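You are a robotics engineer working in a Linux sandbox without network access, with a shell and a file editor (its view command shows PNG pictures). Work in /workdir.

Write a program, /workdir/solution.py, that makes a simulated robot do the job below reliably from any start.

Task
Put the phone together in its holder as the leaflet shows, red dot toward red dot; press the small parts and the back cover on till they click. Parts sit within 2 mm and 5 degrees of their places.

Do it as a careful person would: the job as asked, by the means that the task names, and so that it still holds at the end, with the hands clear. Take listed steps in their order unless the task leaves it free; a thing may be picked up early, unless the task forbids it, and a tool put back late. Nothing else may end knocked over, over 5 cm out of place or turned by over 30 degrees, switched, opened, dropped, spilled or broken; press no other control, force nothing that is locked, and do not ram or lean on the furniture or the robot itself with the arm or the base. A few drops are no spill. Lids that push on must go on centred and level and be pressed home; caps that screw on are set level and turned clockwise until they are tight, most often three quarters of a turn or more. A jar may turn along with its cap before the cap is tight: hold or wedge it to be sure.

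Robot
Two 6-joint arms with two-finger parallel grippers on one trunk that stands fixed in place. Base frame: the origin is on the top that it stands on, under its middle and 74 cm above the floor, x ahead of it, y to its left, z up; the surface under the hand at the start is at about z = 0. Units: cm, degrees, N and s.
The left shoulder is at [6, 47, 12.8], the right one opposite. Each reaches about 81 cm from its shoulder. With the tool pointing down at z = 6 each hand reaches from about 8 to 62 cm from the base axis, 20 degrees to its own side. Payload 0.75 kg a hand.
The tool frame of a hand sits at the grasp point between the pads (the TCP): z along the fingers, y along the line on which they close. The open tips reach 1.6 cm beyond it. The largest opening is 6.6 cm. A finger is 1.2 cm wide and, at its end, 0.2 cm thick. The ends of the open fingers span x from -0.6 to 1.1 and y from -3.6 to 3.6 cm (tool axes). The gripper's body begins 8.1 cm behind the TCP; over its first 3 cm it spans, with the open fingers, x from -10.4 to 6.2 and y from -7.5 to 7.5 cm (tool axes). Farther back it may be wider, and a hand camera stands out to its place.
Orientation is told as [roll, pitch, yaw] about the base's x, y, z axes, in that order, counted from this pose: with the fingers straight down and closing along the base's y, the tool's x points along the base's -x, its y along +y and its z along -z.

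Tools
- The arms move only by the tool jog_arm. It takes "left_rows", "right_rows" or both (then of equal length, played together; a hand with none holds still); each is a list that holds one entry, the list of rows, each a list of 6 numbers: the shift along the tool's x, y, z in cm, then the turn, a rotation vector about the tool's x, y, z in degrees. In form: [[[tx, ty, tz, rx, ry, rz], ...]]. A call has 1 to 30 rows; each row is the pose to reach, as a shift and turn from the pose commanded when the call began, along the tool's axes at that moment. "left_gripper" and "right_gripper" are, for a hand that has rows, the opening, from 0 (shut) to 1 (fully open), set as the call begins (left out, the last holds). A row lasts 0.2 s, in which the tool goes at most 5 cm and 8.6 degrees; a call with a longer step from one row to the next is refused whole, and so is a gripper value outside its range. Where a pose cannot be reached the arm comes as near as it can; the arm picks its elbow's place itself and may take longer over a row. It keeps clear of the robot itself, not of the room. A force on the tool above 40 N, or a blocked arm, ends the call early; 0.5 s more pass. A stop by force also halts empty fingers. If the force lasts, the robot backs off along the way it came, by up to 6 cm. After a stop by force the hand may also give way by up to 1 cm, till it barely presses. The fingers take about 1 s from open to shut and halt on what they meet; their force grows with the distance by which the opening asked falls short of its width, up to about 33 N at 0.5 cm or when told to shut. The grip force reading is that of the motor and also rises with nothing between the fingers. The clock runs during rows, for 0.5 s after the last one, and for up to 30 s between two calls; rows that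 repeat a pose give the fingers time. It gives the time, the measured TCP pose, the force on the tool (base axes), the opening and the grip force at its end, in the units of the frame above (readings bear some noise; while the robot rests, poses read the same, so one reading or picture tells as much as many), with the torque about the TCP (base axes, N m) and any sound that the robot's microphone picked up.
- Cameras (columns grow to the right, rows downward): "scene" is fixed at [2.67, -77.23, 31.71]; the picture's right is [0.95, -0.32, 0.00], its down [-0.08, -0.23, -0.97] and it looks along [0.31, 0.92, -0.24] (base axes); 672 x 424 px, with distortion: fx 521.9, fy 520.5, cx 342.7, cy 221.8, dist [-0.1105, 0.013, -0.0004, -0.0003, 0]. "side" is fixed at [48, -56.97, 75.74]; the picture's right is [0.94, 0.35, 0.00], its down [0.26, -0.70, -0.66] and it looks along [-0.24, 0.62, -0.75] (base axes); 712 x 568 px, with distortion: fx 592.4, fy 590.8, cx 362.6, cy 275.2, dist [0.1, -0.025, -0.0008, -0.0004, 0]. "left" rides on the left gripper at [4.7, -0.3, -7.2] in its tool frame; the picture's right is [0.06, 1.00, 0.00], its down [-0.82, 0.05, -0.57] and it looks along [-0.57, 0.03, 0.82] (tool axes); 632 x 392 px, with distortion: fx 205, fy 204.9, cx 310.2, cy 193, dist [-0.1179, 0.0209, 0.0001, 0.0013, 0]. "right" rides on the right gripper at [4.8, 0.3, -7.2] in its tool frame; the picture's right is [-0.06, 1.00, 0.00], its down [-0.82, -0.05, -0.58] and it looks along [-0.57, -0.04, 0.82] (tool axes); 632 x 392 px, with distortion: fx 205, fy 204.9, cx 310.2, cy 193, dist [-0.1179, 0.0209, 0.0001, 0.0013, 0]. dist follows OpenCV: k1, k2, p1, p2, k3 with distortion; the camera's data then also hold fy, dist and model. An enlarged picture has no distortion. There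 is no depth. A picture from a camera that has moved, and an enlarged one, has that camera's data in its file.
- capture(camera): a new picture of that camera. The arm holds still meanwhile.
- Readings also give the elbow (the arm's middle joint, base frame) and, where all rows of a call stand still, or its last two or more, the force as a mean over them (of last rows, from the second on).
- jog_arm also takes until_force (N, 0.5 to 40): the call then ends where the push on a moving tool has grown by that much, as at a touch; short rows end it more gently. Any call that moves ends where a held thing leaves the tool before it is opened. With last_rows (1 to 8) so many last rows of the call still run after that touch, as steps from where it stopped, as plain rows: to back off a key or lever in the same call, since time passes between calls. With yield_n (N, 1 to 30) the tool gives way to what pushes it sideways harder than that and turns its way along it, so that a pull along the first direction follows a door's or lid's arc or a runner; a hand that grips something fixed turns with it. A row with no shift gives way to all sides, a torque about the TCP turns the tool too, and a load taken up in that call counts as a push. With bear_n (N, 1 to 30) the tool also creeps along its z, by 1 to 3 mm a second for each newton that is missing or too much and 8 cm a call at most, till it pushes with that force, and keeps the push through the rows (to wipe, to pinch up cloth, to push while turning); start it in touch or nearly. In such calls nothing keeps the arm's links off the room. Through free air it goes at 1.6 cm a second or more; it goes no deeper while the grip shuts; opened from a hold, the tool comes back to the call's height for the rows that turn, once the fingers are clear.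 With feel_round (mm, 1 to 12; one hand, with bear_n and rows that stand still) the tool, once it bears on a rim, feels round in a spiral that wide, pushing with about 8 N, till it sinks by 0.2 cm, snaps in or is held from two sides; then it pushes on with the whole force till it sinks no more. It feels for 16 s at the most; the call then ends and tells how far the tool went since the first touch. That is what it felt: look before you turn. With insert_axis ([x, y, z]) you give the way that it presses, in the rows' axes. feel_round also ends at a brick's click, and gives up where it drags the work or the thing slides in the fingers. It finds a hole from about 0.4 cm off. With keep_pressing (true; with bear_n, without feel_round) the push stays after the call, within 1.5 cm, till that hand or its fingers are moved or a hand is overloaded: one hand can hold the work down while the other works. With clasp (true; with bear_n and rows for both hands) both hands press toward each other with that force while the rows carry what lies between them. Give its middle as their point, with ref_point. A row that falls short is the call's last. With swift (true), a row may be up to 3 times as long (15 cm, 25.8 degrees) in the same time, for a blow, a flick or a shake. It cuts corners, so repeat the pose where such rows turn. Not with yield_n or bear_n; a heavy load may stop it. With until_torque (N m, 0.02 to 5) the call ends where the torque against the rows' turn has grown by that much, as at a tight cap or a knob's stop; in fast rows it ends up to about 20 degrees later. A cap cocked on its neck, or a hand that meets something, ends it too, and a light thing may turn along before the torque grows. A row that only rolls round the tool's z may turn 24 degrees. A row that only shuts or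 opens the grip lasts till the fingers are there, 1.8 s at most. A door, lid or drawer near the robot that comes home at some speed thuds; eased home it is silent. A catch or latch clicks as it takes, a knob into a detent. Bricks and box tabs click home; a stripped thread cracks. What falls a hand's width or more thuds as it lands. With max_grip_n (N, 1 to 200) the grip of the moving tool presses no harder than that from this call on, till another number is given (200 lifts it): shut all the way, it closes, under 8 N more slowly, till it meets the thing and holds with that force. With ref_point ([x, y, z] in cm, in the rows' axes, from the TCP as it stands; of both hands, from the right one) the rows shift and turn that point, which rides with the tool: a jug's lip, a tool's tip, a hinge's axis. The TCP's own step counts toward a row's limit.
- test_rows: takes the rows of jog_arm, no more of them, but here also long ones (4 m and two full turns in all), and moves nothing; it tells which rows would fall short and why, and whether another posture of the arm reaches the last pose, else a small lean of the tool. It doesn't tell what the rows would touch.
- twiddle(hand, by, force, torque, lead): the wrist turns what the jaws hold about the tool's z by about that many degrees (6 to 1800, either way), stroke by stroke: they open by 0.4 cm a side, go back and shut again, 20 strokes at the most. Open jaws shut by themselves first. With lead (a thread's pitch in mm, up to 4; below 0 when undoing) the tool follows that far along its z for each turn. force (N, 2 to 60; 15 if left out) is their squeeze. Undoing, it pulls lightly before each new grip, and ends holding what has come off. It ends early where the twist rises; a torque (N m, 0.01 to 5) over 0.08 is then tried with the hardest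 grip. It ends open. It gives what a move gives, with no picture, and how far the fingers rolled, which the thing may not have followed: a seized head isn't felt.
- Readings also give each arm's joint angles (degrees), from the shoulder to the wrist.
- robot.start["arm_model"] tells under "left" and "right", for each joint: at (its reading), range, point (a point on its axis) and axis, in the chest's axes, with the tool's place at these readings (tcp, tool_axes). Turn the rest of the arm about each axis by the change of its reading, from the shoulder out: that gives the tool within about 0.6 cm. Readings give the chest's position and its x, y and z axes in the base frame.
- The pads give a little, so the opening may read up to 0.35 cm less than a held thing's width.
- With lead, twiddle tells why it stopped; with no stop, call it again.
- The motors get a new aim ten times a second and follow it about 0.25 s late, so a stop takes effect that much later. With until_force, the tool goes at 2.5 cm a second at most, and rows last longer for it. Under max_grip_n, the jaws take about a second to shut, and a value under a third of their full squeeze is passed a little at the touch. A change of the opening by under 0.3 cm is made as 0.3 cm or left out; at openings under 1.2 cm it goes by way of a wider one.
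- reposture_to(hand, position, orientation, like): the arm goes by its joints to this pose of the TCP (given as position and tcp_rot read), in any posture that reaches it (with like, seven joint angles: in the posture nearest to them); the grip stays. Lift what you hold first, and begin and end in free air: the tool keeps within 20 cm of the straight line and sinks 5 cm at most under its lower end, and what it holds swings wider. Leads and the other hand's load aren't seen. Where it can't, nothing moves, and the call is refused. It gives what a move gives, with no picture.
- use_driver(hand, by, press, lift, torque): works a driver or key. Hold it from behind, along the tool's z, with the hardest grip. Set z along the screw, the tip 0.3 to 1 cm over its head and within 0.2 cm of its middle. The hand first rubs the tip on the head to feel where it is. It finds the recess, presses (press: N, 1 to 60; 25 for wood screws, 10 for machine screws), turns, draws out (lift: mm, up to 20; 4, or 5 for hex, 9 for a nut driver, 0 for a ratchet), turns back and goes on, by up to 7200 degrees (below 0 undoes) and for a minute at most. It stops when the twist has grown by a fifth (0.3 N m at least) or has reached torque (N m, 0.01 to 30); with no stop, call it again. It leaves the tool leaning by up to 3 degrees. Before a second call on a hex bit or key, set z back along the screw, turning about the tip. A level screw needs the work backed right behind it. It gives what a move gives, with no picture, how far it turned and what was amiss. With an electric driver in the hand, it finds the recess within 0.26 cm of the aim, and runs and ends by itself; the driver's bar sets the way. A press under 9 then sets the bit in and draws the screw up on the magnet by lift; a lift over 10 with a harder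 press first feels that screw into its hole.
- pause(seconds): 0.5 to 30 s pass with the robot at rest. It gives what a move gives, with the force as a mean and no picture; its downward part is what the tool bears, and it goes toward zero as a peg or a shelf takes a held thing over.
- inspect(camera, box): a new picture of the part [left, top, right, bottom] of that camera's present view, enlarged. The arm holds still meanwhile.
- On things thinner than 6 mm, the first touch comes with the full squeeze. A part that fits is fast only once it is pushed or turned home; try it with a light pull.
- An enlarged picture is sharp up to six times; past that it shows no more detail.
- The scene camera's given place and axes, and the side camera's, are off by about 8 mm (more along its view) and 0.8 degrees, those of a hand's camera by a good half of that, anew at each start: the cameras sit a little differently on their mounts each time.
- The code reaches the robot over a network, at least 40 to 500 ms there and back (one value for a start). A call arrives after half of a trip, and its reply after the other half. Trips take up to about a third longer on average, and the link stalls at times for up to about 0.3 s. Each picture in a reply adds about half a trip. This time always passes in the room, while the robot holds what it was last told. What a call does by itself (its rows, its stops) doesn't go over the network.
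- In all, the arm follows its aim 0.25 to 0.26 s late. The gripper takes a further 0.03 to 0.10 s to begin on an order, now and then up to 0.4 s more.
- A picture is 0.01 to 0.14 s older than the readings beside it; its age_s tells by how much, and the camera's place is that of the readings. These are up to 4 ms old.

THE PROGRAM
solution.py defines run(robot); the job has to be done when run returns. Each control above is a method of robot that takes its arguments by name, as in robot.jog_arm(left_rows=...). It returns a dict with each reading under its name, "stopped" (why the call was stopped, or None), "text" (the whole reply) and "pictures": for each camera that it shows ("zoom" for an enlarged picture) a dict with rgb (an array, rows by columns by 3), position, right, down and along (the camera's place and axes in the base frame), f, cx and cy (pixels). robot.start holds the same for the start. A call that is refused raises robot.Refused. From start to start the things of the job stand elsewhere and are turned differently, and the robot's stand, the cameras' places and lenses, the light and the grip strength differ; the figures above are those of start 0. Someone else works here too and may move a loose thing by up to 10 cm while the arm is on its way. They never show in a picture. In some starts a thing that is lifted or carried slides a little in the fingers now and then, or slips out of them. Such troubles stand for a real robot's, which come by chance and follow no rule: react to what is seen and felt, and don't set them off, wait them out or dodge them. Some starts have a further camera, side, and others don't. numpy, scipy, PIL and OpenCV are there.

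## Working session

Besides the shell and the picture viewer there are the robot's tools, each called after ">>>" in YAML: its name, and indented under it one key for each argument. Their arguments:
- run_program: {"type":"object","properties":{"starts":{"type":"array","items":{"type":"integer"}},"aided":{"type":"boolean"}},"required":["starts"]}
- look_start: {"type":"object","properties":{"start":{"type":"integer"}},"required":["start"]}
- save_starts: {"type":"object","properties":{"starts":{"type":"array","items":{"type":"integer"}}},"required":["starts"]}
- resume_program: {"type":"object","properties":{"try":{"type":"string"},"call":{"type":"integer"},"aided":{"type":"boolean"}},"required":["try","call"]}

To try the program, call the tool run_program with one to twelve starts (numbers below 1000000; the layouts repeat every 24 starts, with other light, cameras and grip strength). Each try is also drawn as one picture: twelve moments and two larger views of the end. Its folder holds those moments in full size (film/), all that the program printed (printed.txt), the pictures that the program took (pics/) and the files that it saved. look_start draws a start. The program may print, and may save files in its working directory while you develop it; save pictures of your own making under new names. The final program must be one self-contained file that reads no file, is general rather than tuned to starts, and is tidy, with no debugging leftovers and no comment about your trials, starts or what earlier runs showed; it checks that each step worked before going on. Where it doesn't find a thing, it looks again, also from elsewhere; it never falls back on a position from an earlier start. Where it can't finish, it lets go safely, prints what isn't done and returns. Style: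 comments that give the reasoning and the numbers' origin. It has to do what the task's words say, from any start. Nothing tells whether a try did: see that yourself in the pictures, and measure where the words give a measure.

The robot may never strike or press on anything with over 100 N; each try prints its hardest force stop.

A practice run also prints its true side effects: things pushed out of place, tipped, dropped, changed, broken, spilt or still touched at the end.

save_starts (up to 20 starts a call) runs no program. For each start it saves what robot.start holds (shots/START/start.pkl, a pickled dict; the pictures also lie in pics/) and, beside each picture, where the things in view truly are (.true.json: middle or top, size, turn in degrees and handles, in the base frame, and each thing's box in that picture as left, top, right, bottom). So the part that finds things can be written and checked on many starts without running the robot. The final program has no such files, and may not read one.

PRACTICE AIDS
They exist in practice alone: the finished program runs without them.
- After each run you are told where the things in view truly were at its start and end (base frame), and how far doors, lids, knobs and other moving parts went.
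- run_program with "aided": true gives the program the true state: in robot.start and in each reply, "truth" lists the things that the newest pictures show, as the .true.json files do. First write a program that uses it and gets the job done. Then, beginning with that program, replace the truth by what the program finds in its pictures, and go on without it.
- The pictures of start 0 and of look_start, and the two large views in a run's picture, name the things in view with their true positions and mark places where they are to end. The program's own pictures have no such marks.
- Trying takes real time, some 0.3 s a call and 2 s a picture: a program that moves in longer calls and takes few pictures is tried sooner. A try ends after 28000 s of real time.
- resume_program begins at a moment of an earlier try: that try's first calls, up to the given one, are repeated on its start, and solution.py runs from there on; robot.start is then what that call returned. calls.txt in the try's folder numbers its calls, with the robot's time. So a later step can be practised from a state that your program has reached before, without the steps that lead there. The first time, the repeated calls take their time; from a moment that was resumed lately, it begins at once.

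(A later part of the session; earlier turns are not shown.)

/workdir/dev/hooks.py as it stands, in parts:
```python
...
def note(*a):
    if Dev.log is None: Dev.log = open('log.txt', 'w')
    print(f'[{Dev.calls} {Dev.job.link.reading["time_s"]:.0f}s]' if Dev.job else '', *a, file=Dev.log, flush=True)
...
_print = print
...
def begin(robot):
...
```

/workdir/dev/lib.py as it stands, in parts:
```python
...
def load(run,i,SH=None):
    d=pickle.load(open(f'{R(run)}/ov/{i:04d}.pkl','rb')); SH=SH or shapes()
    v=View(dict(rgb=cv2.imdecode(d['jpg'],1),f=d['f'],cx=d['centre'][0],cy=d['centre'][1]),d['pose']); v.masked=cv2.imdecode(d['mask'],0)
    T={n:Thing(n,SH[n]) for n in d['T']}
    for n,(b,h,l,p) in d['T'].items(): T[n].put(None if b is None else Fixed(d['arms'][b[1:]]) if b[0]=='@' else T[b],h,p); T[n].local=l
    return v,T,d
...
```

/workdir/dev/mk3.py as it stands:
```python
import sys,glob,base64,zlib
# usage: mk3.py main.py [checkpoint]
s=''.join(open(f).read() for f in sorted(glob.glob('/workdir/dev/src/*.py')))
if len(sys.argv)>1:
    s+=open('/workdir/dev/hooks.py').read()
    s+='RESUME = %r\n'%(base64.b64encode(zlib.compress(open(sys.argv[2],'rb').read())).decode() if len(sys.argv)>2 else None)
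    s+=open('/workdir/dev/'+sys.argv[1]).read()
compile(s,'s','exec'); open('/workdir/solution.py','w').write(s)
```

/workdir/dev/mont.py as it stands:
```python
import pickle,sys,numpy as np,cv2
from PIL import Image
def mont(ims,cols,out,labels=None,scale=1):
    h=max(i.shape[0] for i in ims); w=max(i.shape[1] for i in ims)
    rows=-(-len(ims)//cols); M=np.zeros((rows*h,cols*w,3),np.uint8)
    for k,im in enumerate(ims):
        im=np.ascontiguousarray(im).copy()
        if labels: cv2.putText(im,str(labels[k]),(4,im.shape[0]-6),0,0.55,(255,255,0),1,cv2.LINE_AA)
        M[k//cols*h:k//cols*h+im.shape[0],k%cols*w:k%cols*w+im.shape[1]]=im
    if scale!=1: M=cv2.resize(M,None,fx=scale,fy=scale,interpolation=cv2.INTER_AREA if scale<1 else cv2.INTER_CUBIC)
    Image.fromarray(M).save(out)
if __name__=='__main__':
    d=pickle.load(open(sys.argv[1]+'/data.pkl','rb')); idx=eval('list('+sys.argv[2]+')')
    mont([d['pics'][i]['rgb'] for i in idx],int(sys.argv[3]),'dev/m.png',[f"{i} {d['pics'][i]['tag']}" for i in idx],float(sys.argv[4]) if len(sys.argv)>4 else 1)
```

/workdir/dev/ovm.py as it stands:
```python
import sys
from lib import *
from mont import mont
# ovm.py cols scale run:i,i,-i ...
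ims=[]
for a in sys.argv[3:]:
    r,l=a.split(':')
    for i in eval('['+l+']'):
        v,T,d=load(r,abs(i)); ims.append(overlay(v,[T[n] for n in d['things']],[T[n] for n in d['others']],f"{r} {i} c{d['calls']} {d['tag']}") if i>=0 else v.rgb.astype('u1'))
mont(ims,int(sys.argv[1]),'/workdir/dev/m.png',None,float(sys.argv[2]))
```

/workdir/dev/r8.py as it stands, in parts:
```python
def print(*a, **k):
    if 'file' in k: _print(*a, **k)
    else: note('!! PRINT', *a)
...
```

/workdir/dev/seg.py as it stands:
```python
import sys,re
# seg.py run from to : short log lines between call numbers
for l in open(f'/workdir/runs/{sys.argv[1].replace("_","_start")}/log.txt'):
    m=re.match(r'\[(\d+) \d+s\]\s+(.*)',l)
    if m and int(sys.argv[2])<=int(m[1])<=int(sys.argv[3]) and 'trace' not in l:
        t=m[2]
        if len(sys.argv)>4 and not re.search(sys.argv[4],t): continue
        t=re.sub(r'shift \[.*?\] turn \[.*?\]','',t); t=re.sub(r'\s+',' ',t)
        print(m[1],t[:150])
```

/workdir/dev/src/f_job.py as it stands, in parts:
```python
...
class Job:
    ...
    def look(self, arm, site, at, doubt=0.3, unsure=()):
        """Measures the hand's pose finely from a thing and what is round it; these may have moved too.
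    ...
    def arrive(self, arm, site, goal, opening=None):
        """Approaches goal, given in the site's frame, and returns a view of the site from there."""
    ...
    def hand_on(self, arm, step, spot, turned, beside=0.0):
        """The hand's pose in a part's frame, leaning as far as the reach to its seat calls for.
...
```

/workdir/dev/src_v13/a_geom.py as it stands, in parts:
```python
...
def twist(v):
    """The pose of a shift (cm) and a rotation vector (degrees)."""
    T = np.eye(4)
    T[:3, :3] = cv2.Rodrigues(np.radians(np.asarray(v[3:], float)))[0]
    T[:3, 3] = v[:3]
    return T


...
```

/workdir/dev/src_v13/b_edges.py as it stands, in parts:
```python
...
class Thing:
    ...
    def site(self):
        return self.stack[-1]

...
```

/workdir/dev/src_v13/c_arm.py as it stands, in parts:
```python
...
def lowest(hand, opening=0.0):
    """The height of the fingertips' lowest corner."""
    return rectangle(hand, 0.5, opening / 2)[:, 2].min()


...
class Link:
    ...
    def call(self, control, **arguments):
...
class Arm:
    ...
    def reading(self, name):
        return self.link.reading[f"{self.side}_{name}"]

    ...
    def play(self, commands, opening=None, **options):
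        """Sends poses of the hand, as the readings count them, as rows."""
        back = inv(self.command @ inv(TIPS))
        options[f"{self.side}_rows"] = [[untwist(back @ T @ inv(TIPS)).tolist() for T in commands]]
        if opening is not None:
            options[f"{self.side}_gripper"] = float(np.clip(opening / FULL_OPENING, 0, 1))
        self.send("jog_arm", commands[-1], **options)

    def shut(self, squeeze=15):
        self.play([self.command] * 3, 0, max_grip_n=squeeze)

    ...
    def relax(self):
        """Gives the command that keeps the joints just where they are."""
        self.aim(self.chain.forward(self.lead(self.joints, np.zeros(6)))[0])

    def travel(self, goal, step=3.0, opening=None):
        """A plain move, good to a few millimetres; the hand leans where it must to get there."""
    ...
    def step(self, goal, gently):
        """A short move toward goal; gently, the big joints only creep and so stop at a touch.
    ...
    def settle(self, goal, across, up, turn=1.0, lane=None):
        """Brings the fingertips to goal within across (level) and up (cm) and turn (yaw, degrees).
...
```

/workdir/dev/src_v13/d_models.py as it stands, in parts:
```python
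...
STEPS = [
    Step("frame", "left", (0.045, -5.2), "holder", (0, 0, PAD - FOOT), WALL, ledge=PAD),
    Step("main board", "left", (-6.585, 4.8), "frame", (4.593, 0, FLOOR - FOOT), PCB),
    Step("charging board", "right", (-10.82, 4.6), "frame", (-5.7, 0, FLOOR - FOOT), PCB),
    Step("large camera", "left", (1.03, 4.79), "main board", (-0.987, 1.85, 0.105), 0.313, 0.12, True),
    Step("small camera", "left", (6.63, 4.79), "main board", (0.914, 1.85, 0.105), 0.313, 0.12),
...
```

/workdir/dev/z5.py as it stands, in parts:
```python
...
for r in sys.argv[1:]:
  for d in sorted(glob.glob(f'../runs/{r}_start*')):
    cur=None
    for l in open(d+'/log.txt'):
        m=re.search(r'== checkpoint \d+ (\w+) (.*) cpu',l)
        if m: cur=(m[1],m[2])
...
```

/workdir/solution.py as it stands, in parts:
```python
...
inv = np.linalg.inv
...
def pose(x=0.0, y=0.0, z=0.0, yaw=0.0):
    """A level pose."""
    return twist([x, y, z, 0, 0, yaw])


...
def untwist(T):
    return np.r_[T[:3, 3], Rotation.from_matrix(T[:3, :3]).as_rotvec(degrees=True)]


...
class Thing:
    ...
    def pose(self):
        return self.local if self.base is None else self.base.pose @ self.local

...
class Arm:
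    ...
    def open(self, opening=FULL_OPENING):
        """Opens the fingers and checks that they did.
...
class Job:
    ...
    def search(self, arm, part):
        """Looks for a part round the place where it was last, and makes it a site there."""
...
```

>>> run_program:
  starts: [103,104,105,106,107,108,109,110,111,112,113,114]

```text
start 103: the program ran to its end; ended at 1603 s after 1142 calls; force stops 0; side effects: none; picture: runs/112_start103/film.png
truly, at the start (base frame, cm): phone frame middle [19.1, 27.2, 1.8], turned -102.0 degrees; main board middle [30.3, 31.5, 1.5], turned -102.0 degrees; charging board middle [37.4, -15.1, 1.6], turned -88.0 degrees; phone battery middle [27.9, -34.9, 1.6], turned -88.0 degrees; large camera middle [28.6, 24.1, 1.6], turned -102.0 degrees; small camera middle [27.4, 18.6, 1.6], turned -102.0 degrees; loudspeaker middle [35.2, -20.6, 1.6], turned -88.0 degrees; vibration motor middle [39.9, -20.4, 1.6], turned -88.0 degrees; board shield middle [40.3, -31.0, 1.4], turned -88.0 degrees; connector strip middle [35.5, -31.2, 1.3], turned -88.0 degrees; back cover middle [27.4, -21.1, 1.5], turned -88.0 degrees; blue parts board middle [33.1, -26.1, 0.7], turned -88.0 degrees; leaflet middle [56.6, -11.6, 13.3], turned -87.0 degrees; blue parts board middle [24.2, 26.1, 0.7], turned -102.0 degrees
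truly, at the end (base frame, cm): phone frame middle [28.9, -1.5, 2.4], turned -90.0 degrees; main board middle [28.8, -6.1, 2.4], turned -90.0 degrees; charging board middle [28.8, 4.1, 2.4], turned -89.0 degrees; phone battery middle [28.8, -0.4, 2.5], turned -90.0 degrees; large camera middle [30.7, -5.2, 2.6], turned -90.0 degrees; small camera middle [30.7, -7.1, 2.6], turned -90.0 degrees; loudspeaker middle [27.4, 4.1, 2.5], turned -92.0 degrees; vibration motor middle [30.4, 4.1, 2.5], turned -89.0 degrees; board shield middle [27.2, -5.8, 2.5], turned -90.0 degrees; connector strip middle [29.1, -0.5, 2.6], turned -89.0 degrees; back cover middle [28.9, -1.5, 2.9], turned -90.0 degrees; blue parts board middle [33.0, -26.1, 0.7], turned -88.0 degrees; blue parts board middle [24.1, 26.1, 0.7], turned -103.0 degrees; leaflet middle [56.6, -11.6, 13.3], turned -87.0 degrees
The frame is in its place.
The main board is in its place.
The charging board is in its place.
The large camera is in its place.
The small camera is in its place.
The shield is in its place.
The vibration motor is in its place.
The loudspeaker is in its place.
The battery is in its place.
The connector strip is in its place.
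The back cover is in its place.

start 104: the program ran to its end; ended at 1387 s after 927 calls; force stops 0; side effects: none; picture: runs/112_start104/film.png
truly, at the start (base frame, cm): phone frame middle [21.3, 27.7, 1.8], turned -115.0 degrees; main board middle [33.1, 29.5, 1.5], turned -115.0 degrees; charging board middle [32.0, -14.5, 1.6], turned -79.0 degrees; phone battery middle [25.6, -35.5, 1.6], turned -79.0 degrees; large camera middle [29.9, 22.6, 1.6], turned -115.0 degrees; small camera middle [27.6, 17.5, 1.6], turned -115.0 degrees; loudspeaker middle [30.7, -20.3, 1.6], turned -79.0 degrees; vibration motor middle [35.4, -19.4, 1.6], turned -79.0 degrees; board shield middle [37.4, -29.8, 1.4], turned -79.0 degrees; connector strip middle [32.7, -30.7, 1.3], turned -79.0 degrees; back cover middle [23.1, -21.9, 1.5], turned -79.0 degrees; leaflet middle [55.5, 7.1, 13.3], turned -88.0 degrees; blue parts board middle [29.5, -26.0, 0.7], turned -79.0 degrees; blue parts board middle [26.0, 25.5, 0.7], turned -115.0 degrees
truly, at the end (base frame, cm): phone frame middle [23.9, -1.5, 2.4], turned -90.0 degrees; main board middle [23.8, -6.2, 2.4], turned -90.0 degrees; charging board middle [23.9, 4.1, 2.4], turned -90.0 degrees; phone battery middle [23.8, -0.5, 2.5], turned -90.0 degrees; large camera middle [25.7, -5.2, 2.6], turned -93.0 degrees; small camera middle [25.7, -7.1, 2.6], turned -90.0 degrees; loudspeaker middle [22.4, 4.0, 2.5], turned -94.0 degrees; vibration motor middle [25.5, 4.0, 2.5], turned -90.0 degrees; board shield middle [22.2, -5.8, 2.5], turned -89.0 degrees; connector strip middle [24.1, -0.5, 2.6], turned -90.0 degrees; back cover middle [23.9, -1.5, 2.9], turned -90.0 degrees; blue parts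 board middle [29.3, -26.1, 0.7], turned -79.0 degrees; blue parts board middle [26.0, 25.5, 0.7], turned -115.0 degrees; leaflet middle [55.5, 7.1, 13.3], turned -88.0 degrees
The frame is in its place.
The main board is in its place.
The charging board is in its place.
The large camera is in its place.
The small camera is in its place.
The shield is in its place.
The vibration motor is in its place.
The loudspeaker is in its place.
The battery is in its place.
The connector strip is in its place.
The back cover is in its place.

start 105: the program ran to its end; ended at 1611 s after 1108 calls; force stops 0; side effects: none; picture: runs/112_start105/film.png
truly, at the start (base frame, cm): phone frame middle [22.9, 30.5, 1.8], turned -114.0 degrees; main board middle [34.7, 32.5, 1.5], turned -114.0 degrees; charging board middle [31.8, -12.9, 1.6], turned -82.0 degrees; phone battery middle [24.5, -33.6, 1.6], turned -82.0 degrees; large camera middle [31.6, 25.6, 1.6], turned -114.0 degrees; small camera middle [29.3, 20.4, 1.6], turned -114.0 degrees; loudspeaker middle [30.2, -18.6, 1.6], turned -82.0 degrees; vibration motor middle [34.9, -17.9, 1.6], turned -82.0 degrees; board shield middle [36.5, -28.4, 1.4], turned -82.0 degrees; connector strip middle [31.7, -29.1, 1.3], turned -82.0 degrees; back cover middle [22.5, -20.0, 1.5], turned -82.0 degrees; blue parts board middle [27.6, 28.4, 0.7], turned -114.0 degrees; leaflet middle [54.5, -2.1, 13.3], turned -85.0 degrees; blue parts board middle [28.8, -24.3, 0.7], turned -82.0 degrees
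truly, at the end (base frame, cm): phone frame middle [23.9, 3.5, 2.4], turned -90.0 degrees; main board middle [23.9, -1.2, 2.4], turned -90.0 degrees; charging board middle [23.9, 9.1, 2.4], turned -90.0 degrees; phone battery middle [23.9, 4.6, 2.5], turned -90.0 degrees; large camera middle [25.7, -0.2, 2.6], turned -90.0 degrees; small camera middle [25.7, -2.1, 2.6], turned -90.0 degrees; loudspeaker middle [22.5, 9.1, 2.5], turned -91.0 degrees; vibration motor middle [25.5, 9.1, 2.5], turned -90.0 degrees; board shield middle [22.3, -0.8, 2.5], turned -90.0 degrees; connector strip middle [24.2, 4.5, 2.6], turned -89.0 degrees; back cover middle [23.9, 3.5, 2.9], turned -90.0 degrees; blue parts board middle [27.5, 28.5, 0.7], turned -114.0 degrees; blue parts board middle [28.7, -24.3, 0.7], turned -82.0 degrees; leaflet middle [54.5, -2.1, 13.3], turned -85.0 degrees
The frame is in its place.
The main board is in its place.
The charging board is in its place.
The large camera is in its place.
The small camera is in its place.
The shield is in its place.
The vibration motor is in its place.
The loudspeaker is in its place.
The battery is in its place.
Trying again, since the connector strip was not caught squarely.
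The connector strip is in its place.
The back cover is in its place.

start 106: the program ran to its end; ended at 1307 s after 1034 calls; force stops 0; side effects: none; picture: runs/112_start106/film.png
truly, at the start (base frame, cm): phone frame middle [20.4, 29.7, 1.8], turned -72.0 degrees; main board middle [27.8, 39.1, 1.5], turned -72.0 degrees; charging board middle [22.3, -11.3, 1.6], turned -91.0 degrees; phone battery middle [11.7, -30.5, 1.6], turned -91.0 degrees; large camera middle [30.2, 31.9, 1.6], turned -72.0 degrees; small camera middle [32.0, 26.5, 1.6], turned -72.0 degrees; loudspeaker middle [19.8, -16.6, 1.6], turned -91.0 degrees; vibration motor middle [24.6, -16.7, 1.6], turned -91.0 degrees; board shield middle [24.3, -27.3, 1.4], turned -91.0 degrees; connector strip middle [19.5, -27.2, 1.3], turned -91.0 degrees; back cover middle [12.0, -16.7, 1.5], turned -91.0 degrees; leaflet middle [44.4, -5.1, 13.3], turned -92.0 degrees; blue parts board middle [17.4, -22.0, 0.7], turned -91.0 degrees; blue parts board middle [25.3, 31.3, 0.7], turned -72.0 degrees
truly, at the end (base frame, cm): phone frame middle [23.9, 3.5, 2.4], turned -90.0 degrees; main board middle [23.8, -1.1, 2.4], turned -90.0 degrees; charging board middle [23.9, 9.1, 2.4], turned -90.0 degrees; phone battery middle [23.9, 4.6, 2.5], turned -90.0 degrees; large camera middle [25.7, -0.1, 2.6], turned -93.0 degrees; small camera middle [25.7, -2.0, 2.6], turned -90.0 degrees; loudspeaker middle [22.4, 9.1, 2.5], turned -88.0 degrees; vibration motor middle [25.5, 9.1, 2.5], turned -89.0 degrees; board shield middle [22.2, -0.8, 2.5], turned -89.0 degrees; connector strip middle [24.1, 4.6, 2.6], turned -90.0 degrees; back cover middle [23.9, 3.5, 2.9],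 turned -90.0 degrees; blue parts board middle [25.3, 31.3, 0.7], turned -72.0 degrees; blue parts board middle [17.5, -22.0, 0.7], turned -91.0 degrees; leaflet middle [44.4, -5.1, 13.3], turned -92.0 degrees
The frame is in its place.
The main board is in its place.
The charging board is in its place.
The large camera is in its place.
The small camera is in its place.
The shield is in its place.
The vibration motor is in its place.
The loudspeaker is in its place.
The battery is in its place.
The connector strip is in its place.
The back cover is in its place.

start 107: the program ran to its end; ended at 1377 s after 1030 calls; force stops 0; side effects: none; picture: runs/112_start107/film.png
truly, at the start (base frame, cm): phone frame middle [27.3, 24.3, 1.8], turned -81.0 degrees; main board middle [36.1, 32.5, 1.5], turned -81.0 degrees; charging board middle [34.2, -18.4, 1.6], turned -76.0 degrees; phone battery middle [28.9, -39.6, 1.6], turned -76.0 degrees; large camera middle [37.3, 25.0, 1.6], turned -81.0 degrees; small camera middle [38.2, 19.4, 1.6], turned -81.0 degrees; loudspeaker middle [33.2, -24.2, 1.6], turned -76.0 degrees; vibration motor middle [37.8, -23.0, 1.6], turned -76.0 degrees; board shield middle [40.3, -33.3, 1.4], turned -76.0 degrees; connector strip middle [35.7, -34.5, 1.3], turned -76.0 degrees; back cover middle [25.6, -26.2, 1.5], turned -76.0 degrees; blue parts board middle [32.3, -29.9, 0.7], turned -76.0 degrees; leaflet middle [58.2, 0.8, 13.3], turned -95.0 degrees; blue parts board middle [32.5, 25.2, 0.7], turned -81.0 degrees
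truly, at the end (base frame, cm): phone frame middle [28.9, -1.5, 2.4], turned -90.0 degrees; main board middle [28.8, -6.1, 2.4], turned -90.0 degrees; charging board middle [28.8, 4.1, 2.4], turned -90.0 degrees; phone battery middle [28.8, -0.5, 2.5], turned -90.0 degrees; large camera middle [30.7, -5.1, 2.6], turned -90.0 degrees; small camera middle [30.7, -7.0, 2.6], turned -90.0 degrees; loudspeaker middle [27.4, 4.0, 2.5], turned -90.0 degrees; vibration motor middle [30.4, 4.1, 2.5], turned -89.0 degrees; board shield middle [27.2, -5.8, 2.5], turned -90.0 degrees; connector strip middle [29.1, -0.4, 2.6], turned -90.0 degrees; back cover middle [28.9, -1.5, 2.9], turned -90.0 degrees; blue parts board middle [32.1, -30.0, 0.7], turned -76.0 degrees; blue parts board middle [32.5, 25.2, 0.7], turned -81.0 degrees; leaflet middle [58.2, 0.8, 13.3], turned -95.0 degrees
The frame is in its place.
The main board is in its place.
The charging board is in its place.
The large camera is in its place.
The small camera is in its place.
The shield is in its place.
The vibration motor is in its place.
The loudspeaker is in its place.
The battery is in its place.
The connector strip is in its place.
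The back cover is in its place.

start 108: the program ran to its end; ended at 1501 s after 979 calls; force stops 0; side effects: none; picture: runs/112_start108/film.png
truly, at the start (base frame, cm): phone frame middle [22.5, 29.8, 1.8], turned -83.0 degrees; main board middle [31.7, 37.5, 1.5], turned -83.0 degrees; charging board middle [33.5, -6.2, 1.6], turned -75.0 degrees; phone battery middle [28.6, -27.5, 1.6], turned -75.0 degrees; large camera middle [32.6, 30.0, 1.6], turned -83.0 degrees; small camera middle [33.3, 24.4, 1.6], turned -83.0 degrees; loudspeaker middle [32.6, -12.0, 1.6], turned -75.0 degrees; vibration motor middle [37.2, -10.8, 1.6], turned -75.0 degrees; board shield middle [39.9, -21.0, 1.4], turned -75.0 degrees; connector strip middle [35.3, -22.3, 1.3], turned -75.0 degrees; back cover middle [25.1, -14.2, 1.5], turned -75.0 degrees; blue parts board middle [31.8, -17.8, 0.7], turned -75.0 degrees; blue parts board middle [27.7, 30.4, 0.7], turned -83.0 degrees; leaflet middle [60.5, 17.1, 13.3], turned -87.0 degrees
truly, at the end (base frame, cm): phone frame middle [28.9, 8.5, 2.4], turned -90.0 degrees; main board middle [28.9, 3.9, 2.4], turned -90.0 degrees; charging board middle [28.8, 14.1, 2.4], turned -90.0 degrees; phone battery middle [28.8, 9.5, 2.5], turned -90.0 degrees; large camera middle [30.7, 4.8, 2.6], turned -91.0 degrees; small camera middle [30.7, 2.9, 2.6], turned -89.0 degrees; loudspeaker middle [27.4, 14.1, 2.5], turned -90.0 degrees; vibration motor middle [30.4, 14.1, 2.5], turned -88.0 degrees; board shield middle [27.3, 4.2, 2.5], turned -90.0 degrees; connector strip middle [29.2, 9.5, 2.6], turned -90.0 degrees; back cover middle [28.9, 8.5, 2.9], turned -90.0 degrees; blue parts board middle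 [27.7, 30.4, 0.7], turned -83.0 degrees; blue parts board middle [31.7, -17.8, 0.7], turned -75.0 degrees; leaflet middle [60.5, 17.1, 13.3], turned -87.0 degrees
The frame is in its place.
The main board is in its place.
The charging board is in its place.
The large camera is in its place.
The small camera is in its place.
The shield is in its place.
The vibration motor is in its place.
The loudspeaker is in its place.
The battery is in its place.
The connector strip is in its place.
The back cover is in its place.

start 109: the program ran to its end; ended at 1354 s after 1044 calls; force stops 0; side effects: none; picture: runs/112_start109/film.png
truly, at the start (base frame, cm): phone frame middle [17.3, 24.8, 1.8], turned -107.0 degrees; main board middle [28.8, 28.2, 1.5], turned -107.0 degrees; charging board middle [32.5, -17.7, 1.6], turned -85.0 degrees; phone battery middle [24.2, -38.0, 1.6], turned -85.0 degrees; large camera middle [26.6, 21.0, 1.6], turned -107.0 degrees; small camera middle [25.0, 15.6, 1.6], turned -107.0 degrees; loudspeaker middle [30.7, -23.3, 1.6], turned -85.0 degrees; vibration motor middle [35.4, -22.9, 1.6], turned -85.0 degrees; board shield middle [36.4, -33.4, 1.4], turned -85.0 degrees; connector strip middle [31.7, -33.9, 1.3], turned -85.0 degrees; back cover middle [22.9, -24.3, 1.5], turned -85.0 degrees; leaflet middle [56.2, 9.7, 13.3], turned -90.0 degrees; blue parts board middle [22.3, 23.3, 0.7], turned -107.0 degrees; blue parts board middle [29.0, -28.9, 0.7], turned -85.0 degrees
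truly, at the end (base frame, cm): phone frame middle [23.9, -1.5, 2.4], turned -90.0 degrees; main board middle [23.9, -6.1, 2.4], turned -90.0 degrees; charging board middle [23.8, 4.1, 2.4], turned -90.0 degrees; phone battery middle [23.9, -0.4, 2.5], turned -90.0 degrees; large camera middle [25.7, -5.1, 2.6], turned -90.0 degrees; small camera middle [25.7, -7.0, 2.6], turned -90.0 degrees; loudspeaker middle [22.4, 4.1, 2.5], turned -90.0 degrees; vibration motor middle [25.4, 4.1, 2.5], turned -90.0 degrees; board shield middle [22.3, -5.8, 2.5], turned -90.0 degrees; connector strip middle [24.2, -0.4, 2.6], turned -90.0 degrees; back cover middle [23.9, -1.5, 2.9], turned -90.0 degrees; blue parts board middle [29.0, -28.9, 0.7], turned -85.0 degrees; blue parts board middle [22.2, 23.3, 0.7], turned -107.0 degrees; leaflet middle [56.2, 9.7, 13.3], turned -90.0 degrees
The frame is in its place.
The main board is in its place.
The charging board is in its place.
The large camera is in its place.
The small camera is in its place.
The shield is in its place.
The vibration motor is in its place.
The loudspeaker is in its place.
The battery is in its place.
The connector strip is in its place.
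The back cover is in its place.

start 110: the program ran to its end; ended at 1455 s after 1055 calls; force stops 0; side effects: none; picture: runs/112_start110/film.png
truly, at the start (base frame, cm): phone frame middle [22.6, 20.3, 1.8], turned -65.0 degrees; main board middle [28.8, 30.5, 1.5], turned -65.0 degrees; charging board middle [36.7, -17.7, 1.6], turned -81.0 degrees; phone battery middle [29.8, -38.5, 1.6], turned -81.0 degrees; large camera middle [32.0, 23.7, 1.6], turned -65.0 degrees; small camera middle [34.4, 18.6, 1.6], turned -65.0 degrees; loudspeaker middle [35.2, -23.4, 1.6], turned -81.0 degrees; vibration motor middle [39.9, -22.6, 1.6], turned -81.0 degrees; board shield middle [41.7, -33.1, 1.4], turned -81.0 degrees; connector strip middle [36.9, -33.9, 1.3], turned -81.0 degrees; back cover middle [27.5, -24.9, 1.5], turned -81.0 degrees; blue parts board middle [33.9, -29.1, 0.7], turned -81.0 degrees; leaflet middle [59.3, -2.2, 13.3], turned -95.0 degrees; blue parts board middle [27.3, 22.5, 0.7], turned -65.0 degrees
truly, at the end (base frame, cm): phone frame middle [28.9, -1.5, 2.4], turned -90.0 degrees; main board middle [28.8, -6.1, 2.4], turned -90.0 degrees; charging board middle [28.8, 4.1, 2.4], turned -90.0 degrees; phone battery middle [28.9, -0.4, 2.5], turned -90.0 degrees; large camera middle [30.7, -5.1, 2.6], turned -90.0 degrees; small camera middle [30.7, -7.0, 2.6], turned -89.0 degrees; loudspeaker middle [27.4, 4.0, 2.5], turned -90.0 degrees; vibration motor middle [30.4, 4.0, 2.5], turned -90.0 degrees; board shield middle [27.2, -5.8, 2.5], turned -90.0 degrees; connector strip middle [29.1, -0.4, 2.6], turned -89.0 degrees; back cover middle [28.9, -1.5, 2.9], turned -90.0 degrees; blue parts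 board middle [33.8, -29.1, 0.7], turned -81.0 degrees; blue parts board middle [27.3, 22.5, 0.7], turned -65.0 degrees; leaflet middle [59.3, -2.2, 13.3], turned -95.0 degrees
The frame is in its place.
The main board is in its place.
The charging board is in its place.
The large camera is in its place.
The small camera is in its place.
The shield is in its place.
The vibration motor is in its place.
The loudspeaker is in its place.
The battery is in its place.
The connector strip is in its place.
The back cover is in its place.

start 111: the program ran to its end; ended at 1392 s after 1073 calls; force stops 0; side effects: none; picture: runs/112_start111/film.png
truly, at the start (base frame, cm): phone frame middle [29.0, 20.9, 1.8], turned -84.0 degrees; main board middle [38.2, 28.5, 1.5], turned -84.0 degrees; charging board middle [32.4, -16.9, 1.6], turned -74.0 degrees; phone battery middle [28.1, -38.4, 1.6], turned -74.0 degrees; large camera middle [39.0, 20.9, 1.6], turned -84.0 degrees; small camera middle [39.6, 15.3, 1.6], turned -84.0 degrees; loudspeaker middle [31.6, -22.7, 1.6], turned -74.0 degrees; vibration motor middle [36.2, -21.4, 1.6], turned -74.0 degrees; board shield middle [39.2, -31.5, 1.4], turned -74.0 degrees; connector strip middle [34.6, -32.9, 1.3], turned -74.0 degrees; back cover middle [24.2, -25.2, 1.5], turned -74.0 degrees; blue parts board middle [34.1, 21.4, 0.7], turned -84.0 degrees; blue parts board middle [31.0, -28.6, 0.7], turned -74.0 degrees; leaflet middle [60.9, 5.2, 13.3], turned -86.0 degrees
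truly, at the end (base frame, cm): phone frame middle [28.9, -1.5, 2.4], turned -90.0 degrees; main board middle [28.8, -6.1, 2.4], turned -90.0 degrees; charging board middle [28.8, 4.1, 2.4], turned -90.0 degrees; phone battery middle [28.8, -0.5, 2.5], turned -90.0 degrees; large camera middle [30.7, -5.2, 2.6], turned -90.0 degrees; small camera middle [30.7, -7.1, 2.6], turned -92.0 degrees; loudspeaker middle [27.4, 4.1, 2.5], turned -92.0 degrees; vibration motor middle [30.4, 4.1, 2.5], turned -89.0 degrees; board shield middle [27.2, -5.8, 2.5], turned -90.0 degrees; connector strip middle [29.1, -0.5, 2.6], turned -90.0 degrees; back cover middle [28.9, -1.5, 2.9], turned -90.0 degrees; blue parts board middle [30.9, -28.6, 0.7], turned -73.0 degrees; blue parts board middle [34.1, 21.5, 0.7], turned -84.0 degrees; leaflet middle [60.9, 5.2, 13.3], turned -86.0 degrees
The frame is in its place.
The main board is in its place.
The charging board is in its place.
The large camera is in its place.
The small camera is in its place.
The shield is in its place.
The vibration motor is in its place.
The loudspeaker is in its place.
The battery is in its place.
The connector strip is in its place.
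The back cover is in its place.

start 112: the program ran to its end; ended at 1323 s after 1023 calls; force stops 0; side effects: none; picture: runs/112_start112/film.png
truly, at the start (base frame, cm): phone frame middle [23.3, 36.1, 1.8], turned -93.0 degrees; main board middle [33.6, 42.2, 1.5], turned -93.0 degrees; charging board middle [31.7, -9.5, 1.6], turned -103.0 degrees; phone battery middle [17.4, -26.1, 1.6], turned -103.0 degrees; large camera middle [33.3, 34.6, 1.6], turned -93.0 degrees; small camera middle [33.0, 29.0, 1.6], turned -93.0 degrees; loudspeaker middle [28.1, -14.2, 1.6], turned -103.0 degrees; vibration motor middle [32.8, -15.3, 1.6], turned -103.0 degrees; board shield middle [30.4, -25.6, 1.4], turned -103.0 degrees; connector strip middle [25.8, -24.5, 1.3], turned -103.0 degrees; back cover middle [20.5, -12.7, 1.5], turned -103.0 degrees; blue parts board middle [24.8, -19.0, 0.7], turned -103.0 degrees; leaflet middle [54.3, 15.3, 13.3], turned -84.0 degrees; blue parts board middle [28.5, 35.8, 0.7], turned -93.0 degrees
truly, at the end (base frame, cm): phone frame middle [23.9, 8.5, 2.4], turned -90.0 degrees; main board middle [23.8, 3.8, 2.4], turned -90.0 degrees; charging board middle [23.8, 14.1, 2.4], turned -90.0 degrees; phone battery middle [23.9, 9.5, 2.5], turned -90.0 degrees; large camera middle [25.7, 4.8, 2.6], turned -90.0 degrees; small camera middle [25.7, 2.9, 2.6], turned -90.0 degrees; loudspeaker middle [22.4, 14.1, 2.5], turned -90.0 degrees; vibration motor middle [25.4, 14.1, 2.5], turned -90.0 degrees; board shield middle [22.2, 4.2, 2.5], turned -92.0 degrees; connector strip middle [24.1, 9.5, 2.6], turned -90.0 degrees; back cover middle [23.9, 8.5, 2.9], turned -90.0 degrees; blue parts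 board middle [28.5, 35.8, 0.7], turned -93.0 degrees; blue parts board middle [24.7, -19.0, 0.7], turned -103.0 degrees; leaflet middle [54.3, 15.3, 13.3], turned -84.0 degrees
The frame is in its place.
The main board is in its place.
The charging board is in its place.
The large camera is in its place.
The small camera is in its place.
The shield is in its place.
The vibration motor is in its place.
The loudspeaker is in its place.
The battery is in its place.
The connector strip is in its place.
The back cover is in its place.

start 113: the program ran to its end; ended at 1358 s after 1157 calls; force stops 0; side effects: none; picture: runs/112_start113/film.png
truly, at the start (base frame, cm): phone frame middle [19.3, 23.0, 1.8], turned -110.0 degrees; main board middle [30.9, 25.9, 1.5], turned -110.0 degrees; charging board middle [29.7, -14.7, 1.6], turned -99.0 degrees; phone battery middle [16.6, -32.2, 1.6], turned -99.0 degrees; large camera middle [28.4, 18.7, 1.6], turned -110.0 degrees; small camera middle [26.5, 13.4, 1.6], turned -110.0 degrees; loudspeaker middle [26.5, -19.7, 1.6], turned -99.0 degrees; vibration motor middle [31.2, -20.4, 1.6], turned -99.0 degrees; board shield middle [29.5, -30.9, 1.4], turned -99.0 degrees; connector strip middle [24.8, -30.1, 1.3], turned -99.0 degrees; back cover middle [18.7, -18.6, 1.5], turned -99.0 degrees; leaflet middle [51.4, -0.7, 13.3], turned -84.0 degrees; blue parts board middle [24.2, 21.3, 0.7], turned -110.0 degrees; blue parts board middle [23.4, -24.6, 0.7], turned -99.0 degrees
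truly, at the end (base frame, cm): phone frame middle [28.9, -1.5, 2.4], turned -90.0 degrees; main board middle [28.9, -6.2, 2.4], turned -90.0 degrees; charging board middle [28.9, 4.1, 2.4], turned -90.0 degrees; phone battery middle [28.9, -0.4, 2.5], turned -91.0 degrees; large camera middle [30.7, -5.2, 2.6], turned -89.0 degrees; small camera middle [30.7, -7.1, 2.6], turned -87.0 degrees; loudspeaker middle [27.4, 4.0, 2.5], turned -89.0 degrees; vibration motor middle [30.5, 4.0, 2.5], turned -91.0 degrees; board shield middle [27.3, -5.8, 2.5], turned -90.0 degrees; connector strip middle [29.2, -0.5, 2.6], turned -90.0 degrees; back cover middle [28.9, -1.5, 2.9], turned -90.0 degrees; blue parts board middle [23.4, -24.7, 0.7], turned -99.0 degrees; blue parts board middle [24.1, 21.4, 0.7], turned -110.0 degrees; leaflet middle [51.4, -0.7, 13.3], turned -84.0 degrees
The frame is in its place.
The main board is in its place.
The charging board is in its place.
The large camera is in its place.
The small camera is in its place.
The shield is in its place.
The vibration motor is in its place.
The loudspeaker is in its place.
The battery is in its place.
Trying again, since the connector strip was not caught squarely.
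The connector strip is in its place.
The back cover is in its place.

start 114: the program ran to its end; ended at 1332 s after 1075 calls; force stops 0; side effects: none; picture: runs/112_start114/film.png
truly, at the start (base frame, cm): phone frame middle [24.0, 37.6, 1.8], turned -124.0 degrees; main board middle [36.0, 37.5, 1.5], turned -124.0 degrees; charging board middle [31.4, -8.2, 1.6], turned -108.0 degrees; phone battery middle [15.7, -23.5, 1.6], turned -108.0 degrees; large camera middle [31.7, 31.2, 1.6], turned -124.0 degrees; small camera middle [28.6, 26.6, 1.6], turned -124.0 degrees; loudspeaker middle [27.5, -12.6, 1.6], turned -108.0 degrees; vibration motor middle [32.0, -14.1, 1.6], turned -108.0 degrees; board shield middle [28.7, -24.2, 1.4], turned -108.0 degrees; connector strip middle [24.2, -22.7, 1.3], turned -108.0 degrees; back cover middle [20.0, -10.4, 1.5], turned -108.0 degrees; blue parts board middle [23.7, -17.1, 0.7], turned -108.0 degrees; leaflet middle [56.1, 9.9, 13.3], turned -88.0 degrees; blue parts board middle [28.3, 34.7, 0.7], turned -124.0 degrees
truly, at the end (base frame, cm): phone frame middle [28.9, 8.5, 2.4], turned -90.0 degrees; main board middle [28.8, 3.9, 2.4], turned -90.0 degrees; charging board middle [28.8, 14.1, 2.4], turned -90.0 degrees; phone battery middle [28.8, 9.5, 2.5], turned -90.0 degrees; large camera middle [30.7, 4.9, 2.6], turned -90.0 degrees; small camera middle [30.7, 3.0, 2.6], turned -90.0 degrees; loudspeaker middle [27.4, 14.1, 2.5], turned -90.0 degrees; vibration motor middle [30.4, 14.1, 2.5], turned -89.0 degrees; board shield middle [27.2, 4.2, 2.5], turned -89.0 degrees; connector strip middle [29.1, 9.6, 2.6], turned -90.0 degrees; back cover middle [28.9, 8.5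, 2.9], turned -90.0 degrees; blue parts board middle [28.3, 34.8, 0.7], turned -124.0 degrees; blue parts board middle [23.6, -17.0, 0.7], turned -108.0 degrees; leaflet middle [56.1, 9.9, 13.3], turned -88.0 degrees
The frame is in its place.
The main board is in its place.
The charging board is in its place.
The large camera is in its place.
The small camera is in its place.
The shield is in its place.
The vibration motor is in its place.
The loudspeaker is in its place.
The battery is in its place.
The connector strip is in its place.
The back cover is in its place.
```

```bash
cd /workdir/dev; cp ../solution.py good_112.py; cat > z6.py <<'E'
import sys,glob,re,pickle
from lib import *
rows=[]
for r in sys.argv[1:]:
  for d in sorted(glob.glob(f'../runs/{r}_start*')):
    on=False; name=d.split('/')[-1].replace('start','')
    for l in open(d+'/log.txt'):
        m=re.search(r'== checkpoint \d+ (\w+) (.*) cpu',l)
        if m: on=m[1]=='pick' and m[2]=='connector strip'; pre=None; op=None; miss=None
        if not on: continue
        m=re.search(r'look right (\S+) (\d+) share',l)
        if m and m[1]=='right':
            if op is None: pre=int(m[2])
            else: post=int(m[2])
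        m=re.search(r'settle \w+ .* miss \[(.*?)\] \[(.*?)\]',l)
        if m: miss=np.array(m[1].split(),float)
        m=re.search(r'grip \(7,\) \{\} ([\d.]+) ([\d.]+)',l)
        if m and pre is not None:
            op=float(m[1]); v,T,dd=load(name,pre); rel=untwist(inv(T['connector strip'].pose)@dd['arms']['right'])
            R=T['connector strip'].pose[:3,:3]; mm=R.T@miss; off=untwist(inv(pose(5.2,2.2,1.4))@T['connector strip'].local)
            rows.append((op,name,mm,rel[3:],off[1],float(m[2])))
for op,name,mm,rot,off,F in sorted(rows,key=lambda r:r[0]): print('%.2f %-7s miss x %5.2f y %5.2f z %5.2f  rot %5.1f %5.1f %6.1f  onped y %5.2f F %.0f'%(op,name,*mm,*rot,off,F))
E
python3 z6.py 103 104 105 110 111
```

```text
0.73 105_61  miss x -0.01 y -0.02 z -0.05  rot  -0.2   0.0  179.8  onped y -0.01 F 19
0.80 103_14  miss x -0.04 y  0.07 z -0.06  rot   0.1  -0.3 -179.9  onped y -0.02 F 18
0.80 105_58  miss x -0.04 y  0.02 z -0.01  rot   0.1  -0.1  179.8  onped y -0.01 F 22
0.80 111_2   miss x -0.04 y  0.00 z -0.04  rot  -1.4  -0.5 -179.9  onped y -0.03 F 20
0.82 105_59  miss x  0.00 y  0.06 z -0.00  rot   0.0  -0.1  179.8  onped y -0.02 F 17
0.83 103_21  miss x -0.06 y  0.07 z  0.02  rot  -0.4   0.3  180.0  onped y -0.02 F 13
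0.86 103_17  miss x -0.01 y  0.02 z -0.04  rot  -0.3  -0.1  179.9  onped y -0.02 F 6
0.86 110_71  miss x  0.01 y -0.00 z -0.02  rot   0.1   0.2  180.0  onped y -0.01 F 18
0.87 105_55  miss x -0.01 y  0.06 z -0.02  rot  -0.2   0.1  179.9  onped y  0.01 F 18
0.88 104_39  miss x -0.07 y  0.03 z  0.05  rot  -0.1   0.2 -180.0  onped y -0.03 F 18
0.88 110_75  miss x  0.08 y -0.01 z -0.03  rot  -0.3  -0.0 -179.8  onped y -0.03 F 17
0.88 111_1   miss x -0.02 y  0.06 z  0.06  rot   0.2  -0.2  179.8  onped y -0.02 F 12
0.89 104_29  miss x -0.08 y -0.04 z -0.04  rot   0.5  -0.3 -179.6  onped y -0.01 F 17
0.90 103_19  miss x -0.04 y  0.04 z  0.04  rot   0.0   0.1  179.9  onped y -0.00 F 16
0.90 104_32  miss x -0.01 y  0.06 z  0.03  rot  -0.1   0.1 -180.0  onped y -0.02 F 13
0.90 104_33  miss x  0.02 y  0.02 z  0.00  rot  -0.0  -0.1 -180.0  onped y -0.01 F 13
0.90 104_35  miss x -0.02 y  0.08 z  0.00  rot   0.2  -0.1 -179.9  onped y -0.04 F 20
0.90 104_37  miss x -0.05 y  0.08 z  0.01  rot   0.4  -0.4 -180.0  onped y -0.03 F 11
0.90 105_65  miss x -0.01 y  0.08 z  0.05  rot   0.6  -0.5  180.0  onped y  0.00 F 16
0.90 105_66  miss x  0.08 y  0.03 z -0.04  rot -18.9  -0.1 -179.0  onped y  0.01 F 12
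0.90 111_2   miss x -0.06 y -0.04 z -0.01  rot  -1.5   0.1 -179.8  onped y -0.04 F 16
0.90 111_5   miss x -0.06 y  0.03 z -0.02  rot   0.3  -0.2 -179.8  onped y -0.01 F 18
0.90 111_6   miss x  0.02 y  0.08 z -0.01  rot  -0.9   0.1 -180.0  onped y -0.00 F 16
0.91 103_0   miss x  0.03 y  0.03 z  0.01  rot  20.1   0.4  178.9  onped y -0.00 F 19
0.91 103_16  miss x -0.03 y  0.05 z -0.06  rot  12.8   0.1  179.5  onped y -0.02 F 16
0.91 103_22  miss x  0.02 y -0.04 z -0.01  rot -21.8   0.4 -178.6  onped y -0.01 F 17
0.91 103_23  miss x -0.02 y  0.06 z  0.02  rot   0.2  -0.0 -179.9  onped y -0.01 F 16
0.91 105_51  miss x  0.01 y  0.02 z -0.00  rot   0.2  -0.1 -180.0  onped y -0.03 F 19
0.91 105_64  miss x -0.05 y  0.03 z -0.04  rot  13.1  -0.1  179.3  onped y -0.03 F 17
0.92 104_25  miss x -0.04 y  0.01 z  0.04  rot   0.2  -0.3 -180.0  onped y  0.01 F 16
0.92 104_31  miss x  0.01 y -0.04 z -0.03  rot  -0.0   0.2 -179.9  onped y -0.01 F 14
0.92 104_36  miss x  0.02 y  0.03 z -0.00  rot  18.2   0.2  179.1  onped y -0.00 F 16
0.92 105_48  miss x -0.05 y  0.03 z  0.04  rot -21.0   0.0 -178.7  onped y -0.03 F 16
0.92 105_62  miss x -0.07 y  0.06 z  0.01  rot   0.2   0.2 -179.8  onped y -0.03 F 15
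0.92 110_67  miss x  0.00 y  0.05 z -0.02  rot  -0.3  -0.1  179.7  onped y -0.01 F 15
0.92 110_69  miss x -0.04 y  0.08 z -0.05  rot   0.0  -0.6  179.9  onped y -0.03 F 14
0.92 110_71  miss x  0.03 y  0.07 z  0.06  rot  -0.2   0.6 -179.8  onped y -0.05 F 17
0.92 110_76  miss x -0.01 y  0.04 z -0.04  rot   0.1   0.0  179.8  onped y -0.02 F 16
0.93 103_18  miss x -0.01 y  0.03 z  0.04  rot -19.0   0.2 -178.8  onped y -0.03 F 8
0.93 110_78  miss x -0.01 y  0.03 z  0.00  rot   0.1  -0.1  179.8  onped y -0.01 F 6
0.94 103_10  miss x -0.08 y  0.01 z -0.01  rot  -0.1   0.2  179.8  onped y -0.01 F 15
0.94 103_20  miss x -0.07 y  0.06 z  0.01  rot   0.2  -0.2 -179.9  onped y -0.01 F 8
0.94 104_26  miss x -0.06 y  0.03 z  0.03  rot  -0.1   0.3  179.9  onped y  0.00 F 12
0.94 104_28  miss x -0.06 y  0.04 z  0.05  rot  -0.1   0.3  180.0  onped y -0.01 F 15
0.94 105_49  miss x -0.00 y  0.01 z -0.04  rot   0.0   0.1  179.9  onped y -0.02 F 4
0.94 105_56  miss x -0.01 y  0.08 z  0.02  rot  -0.1   0.3  179.9  onped y -0.02 F 11
0.94 110_68  miss x -0.03 y  0.00 z -0.01  rot   0.2  -0.3  179.7  onped y -0.02 F 5
0.94 110_70  miss x -0.01 y -0.03 z  0.00  rot -22.8  -0.1 -178.4  onped y -0.03 F 12
0.94 110_72  miss x -0.03 y  0.02 z  0.02  rot  20.6  -0.3  178.8  onped y -0.04 F 5
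0.94 110_73  miss x -0.03 y  0.05 z -0.04  rot  -0.3   0.1  180.0  onped y -0.03 F 11
0.94 110_74  miss x  0.01 y  0.00 z -0.00  rot   0.1  -0.3 -179.8  onped y -0.02 F 8
0.94 110_77  miss x -0.05 y  0.06 z -0.02  rot   0.1   0.1 -179.7  onped y -0.01 F 8
0.95 103_3   miss x  0.01 y  0.02 z -0.00  rot  -0.1   0.1 -179.9  onped y -0.03 F 6
0.95 111_1   miss x -0.01 y  0.01 z  0.01  rot   0.1  -0.2 -179.9  onped y -0.03 F 7
0.95 111_3   miss x -0.03 y  0.05 z -0.05  rot   0.1   0.0  179.9  onped y  0.00 F 5
0.96 104_30  miss x -0.05 y -0.03 z -0.05  rot  -0.2   0.2  180.0  onped y -0.03 F 6
0.96 111_7   miss x -0.02 y  0.00 z  0.04  rot  -0.0  -0.1 -179.9  onped y  0.01 F 5
```

```bash
cd /workdir/dev; cat > r2.py <<'E'
def run(robot):
    job=begin(robot); step=STEPS[9]; arm=job.arms['right']; part=job.things[step.name]; site=part.site
    rng=np.random.default_rng(1); res={}
    grip=job.hand_on(arm,step,(0,0,0),False,0.15)
    at=lambda z,y=0,g=grip: part.pose@pose(0,y,z)@g
    job.arrive(arm,site,inv(site.pose)@at(0),2.0); arm.travel(at(1.3),1.5); job.look(arm,site,part)
    rest=lambda: (job.link.call('pause',seconds=.5),'%.2f/%.0f'%(arm.reading('opening'),arm.reading('gripper_force')))[1]
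    for i in range(NT):
        v=VARS[i%len(VARS)]; z=v[1]
        g=grip@twist([0,0,0,0,v[2],0]); g=pose(z=-lowest(g))@g
        arm.settle(at(.5,0,g),.1,.15); part.play=[.15,.15,.01,.5,.5,2]; job.look(arm,site,part,.12)
        if part.share<.6: _print('lost'); break
        o=untwist(inv(pose(5.2,2.2,1.4))@part.local); part.home=part.local
        y=-.5*o[1]
        arm.settle(at(-.2,0,g),.12,.15); arm.settle(at(z,y,g),.1,.06); arm.relax()
        a=(inv(part.pose)@arm.pose)[:3,3]; out=[]
        if v[0]=='pos': arm.play([arm.command]*3,.86,max_grip_n=7); out.append(rest())
        if v[0]=='slow': arm.shut(2); out.append(rest())
        arm.shut(7); out.append('%.2f/%.0f'%(arm.reading('opening'),arm.reading('gripper_force'))); out.append(rest()); op=arm.reading('opening')
        b=(inv(part.pose)@arm.pose)[:3,3]
        note('TRIAL %2d %s z %.2f %.2f y %5.2f %5.2f  strip y %5.2f'%(i,v,a[2],b[2],a[1],b[1],o[1]),*out,'<<<'*(op<.875))
        res.setdefault(v,[]).append(int(round(op*100)))
        if op<.76: break
        arm.open(2.0)
    for v in res: _print(v,res[v])
NT=80
VARS=[('base',-.7,0),('pos',-.7,0),('slow',-.7,0),('base',-.7,12)]
E
python3 mk3.py r2.py ../runs/110_start71/cp_820.pkl
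```

```text
(no output)
```

>>> resume_program:
  try: "110_start71"
  call: 820

```text
start 71: the program ran to its end; ended at 1229 s after 70 calls; force stops 0; side effects: none; picture: runs/113_start71/film.png
truly, at the start (base frame, cm): phone frame middle [24.8, 21.9, 1.8], turned -82.0 degrees; main board middle [33.8, 29.8, 1.5], turned -82.0 degrees; charging board middle [37.8, -13.4, 1.6], turned -84.0 degrees; phone battery middle [29.7, -33.8, 1.6], turned -84.0 degrees; large camera middle [34.8, 22.2, 1.6], turned -82.0 degrees; small camera middle [35.5, 16.7, 1.6], turned -82.0 degrees; loudspeaker middle [36.0, -19.0, 1.6], turned -84.0 degrees; vibration motor middle [40.7, -18.5, 1.6], turned -84.0 degrees; board shield middle [41.9, -29.1, 1.4], turned -84.0 degrees; connector strip middle [37.1, -29.6, 1.3], turned -84.0 degrees; back cover middle [28.2, -20.1, 1.5], turned -84.0 degrees; blue parts board middle [34.3, -24.7, 0.7], turned -84.0 degrees; blue parts board middle [29.9, 22.6, 0.7], turned -82.0 degrees; leaflet middle [60.1, -2.6, 13.3], turned -82.0 degrees
truly, at the end (base frame, cm): phone frame middle [28.9, -1.5, 2.4], turned -90.0 degrees; main board middle [28.8, -6.2, 2.4], turned -90.0 degrees; charging board middle [28.8, 4.1, 2.4], turned -90.0 degrees; phone battery middle [28.9, -0.5, 2.5], turned -90.0 degrees; large camera middle [30.7, -5.2, 2.6], turned -90.0 degrees; small camera middle [30.7, -7.1, 2.6], turned -88.0 degrees; loudspeaker middle [27.4, 4.0, 2.5], turned -90.0 degrees; vibration motor middle [30.4, 4.0, 2.5], turned -90.0 degrees; board shield middle [27.2, -5.8, 2.5], turned -90.0 degrees; connector strip middle [37.1, -29.5, 1.3], turned -84.0 degrees; back cover middle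 [28.1, -20.1, 1.5], turned -84.0 degrees; blue parts board middle [34.3, -24.6, 0.7], turned -84.0 degrees; blue parts board middle [29.9, 22.6, 0.7], turned -82.0 degrees; leaflet middle [60.1, -2.6, 13.3], turned -82.0 degrees
lost
('base', -0.7, 0) [97]
('pos', -0.7, 0) [92]
('slow', -0.7, 0) [92]
('base', -0.7, 12) [92]
```

```bash
cd /workdir/dev; python3 seg.py 113_71 820 900 | tail -22; python3 ovm.py 3 0.7 113_71:$(grep -o "look right right [0-9]*" ../runs/113_start71/log.txt | tail -3 | awk '{printf "%s,",$4}')
```

```text
850 settle True 3 calls [0.12 0.15] {} z 1.20 miss [0.03 0.04 0.04] [-0. -0.1 -0. ] F [-0.7, 0.1, 0.7]
853 settle True 3 calls [0.1 0.06] {} z 0.70 miss [0.05 0.03 0.01] [ 0.1 -0. -0.1] F [3.2, 1.6, -1.5]
857 grip (7,) {} 0.92 16.3
858 TRIAL 1 ('pos', -0.7, 0) z -0.68 -0.66 y -0.01 -0.00 strip y 0.08 1.00/0 0.92/16 0.92/16 
859 grip (2.0,) {} 2.0 0.1
861 settle True 2 calls [0.1 0.15] {} z 1.90 miss [-0.02 -0.02 -0.03] [ 0.2 -0. 0.2] F [0.5, 0.0, -1.1]
863 look right right 4 share 1.00 z 2.03 | conn 1.00 [ 1 -2 -2]
864 settle True 1 calls [0.12 0.15] {} z 1.20 miss [0.1 0.05 0.07] [-0.2 -0. 0.1] F [0.4, 0.6, 1.9]
867 settle True 3 calls [0.1 0.06] {} z 0.70 miss [0.07 0.01 0.04] [-0. 0.1 0.1] F [2.2, 0.8, -0.5]
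869 grip (2,) {} 0.92 16.1
871 grip (7,) {} 0.92 16.6
872 TRIAL 2 ('slow', -0.7, 0) z -0.66 -0.61 y 0.04 -0.02 strip y 0.06 0.92/16 0.92/17 0.92/16 
873 grip (2.0,) {} 2.0 0.1
875 settle True 2 calls [0.1 0.15] {} z 2.00 miss [-0.04 -0.08 -0.05] [0.1 0.2 0.1] F [-1.0, -0.8, -1.8]
877 look right right 5 share 1.00 z 2.13 | conn 1.00 [5 8 1]
878 settle True 1 calls [0.12 0.15] {} z 1.30 miss [0.09 0.04 0.05] [-0. -0. -0.] F [0.8, -0.2, 1.0]
882 settle True 4 calls [0.1 0.06] {} z 0.80 miss [0.08 0.03 0.01] [-0.2 -0. 0.1] F [0.0, -0.2, 0.8]
884 grip (7,) {} 0.92 16.0
885 TRIAL 3 ('base', -0.7, 12) z -0.58 -0.58 y -0.03 0.02 strip y 0.13 0.92/16 0.92/16 
886 grip (2.0,) {} 2.0 0.0
888 settle True 2 calls [0.1 0.15] {} z 1.90 miss [-0. -0.07 -0.08] [ 0.2 0.1 -0.1] F [0.0, 0.4, 0.7]
890 look right right 6 share 0.47 z 1.69 | conn 0.52 [-5 -1 1]
```

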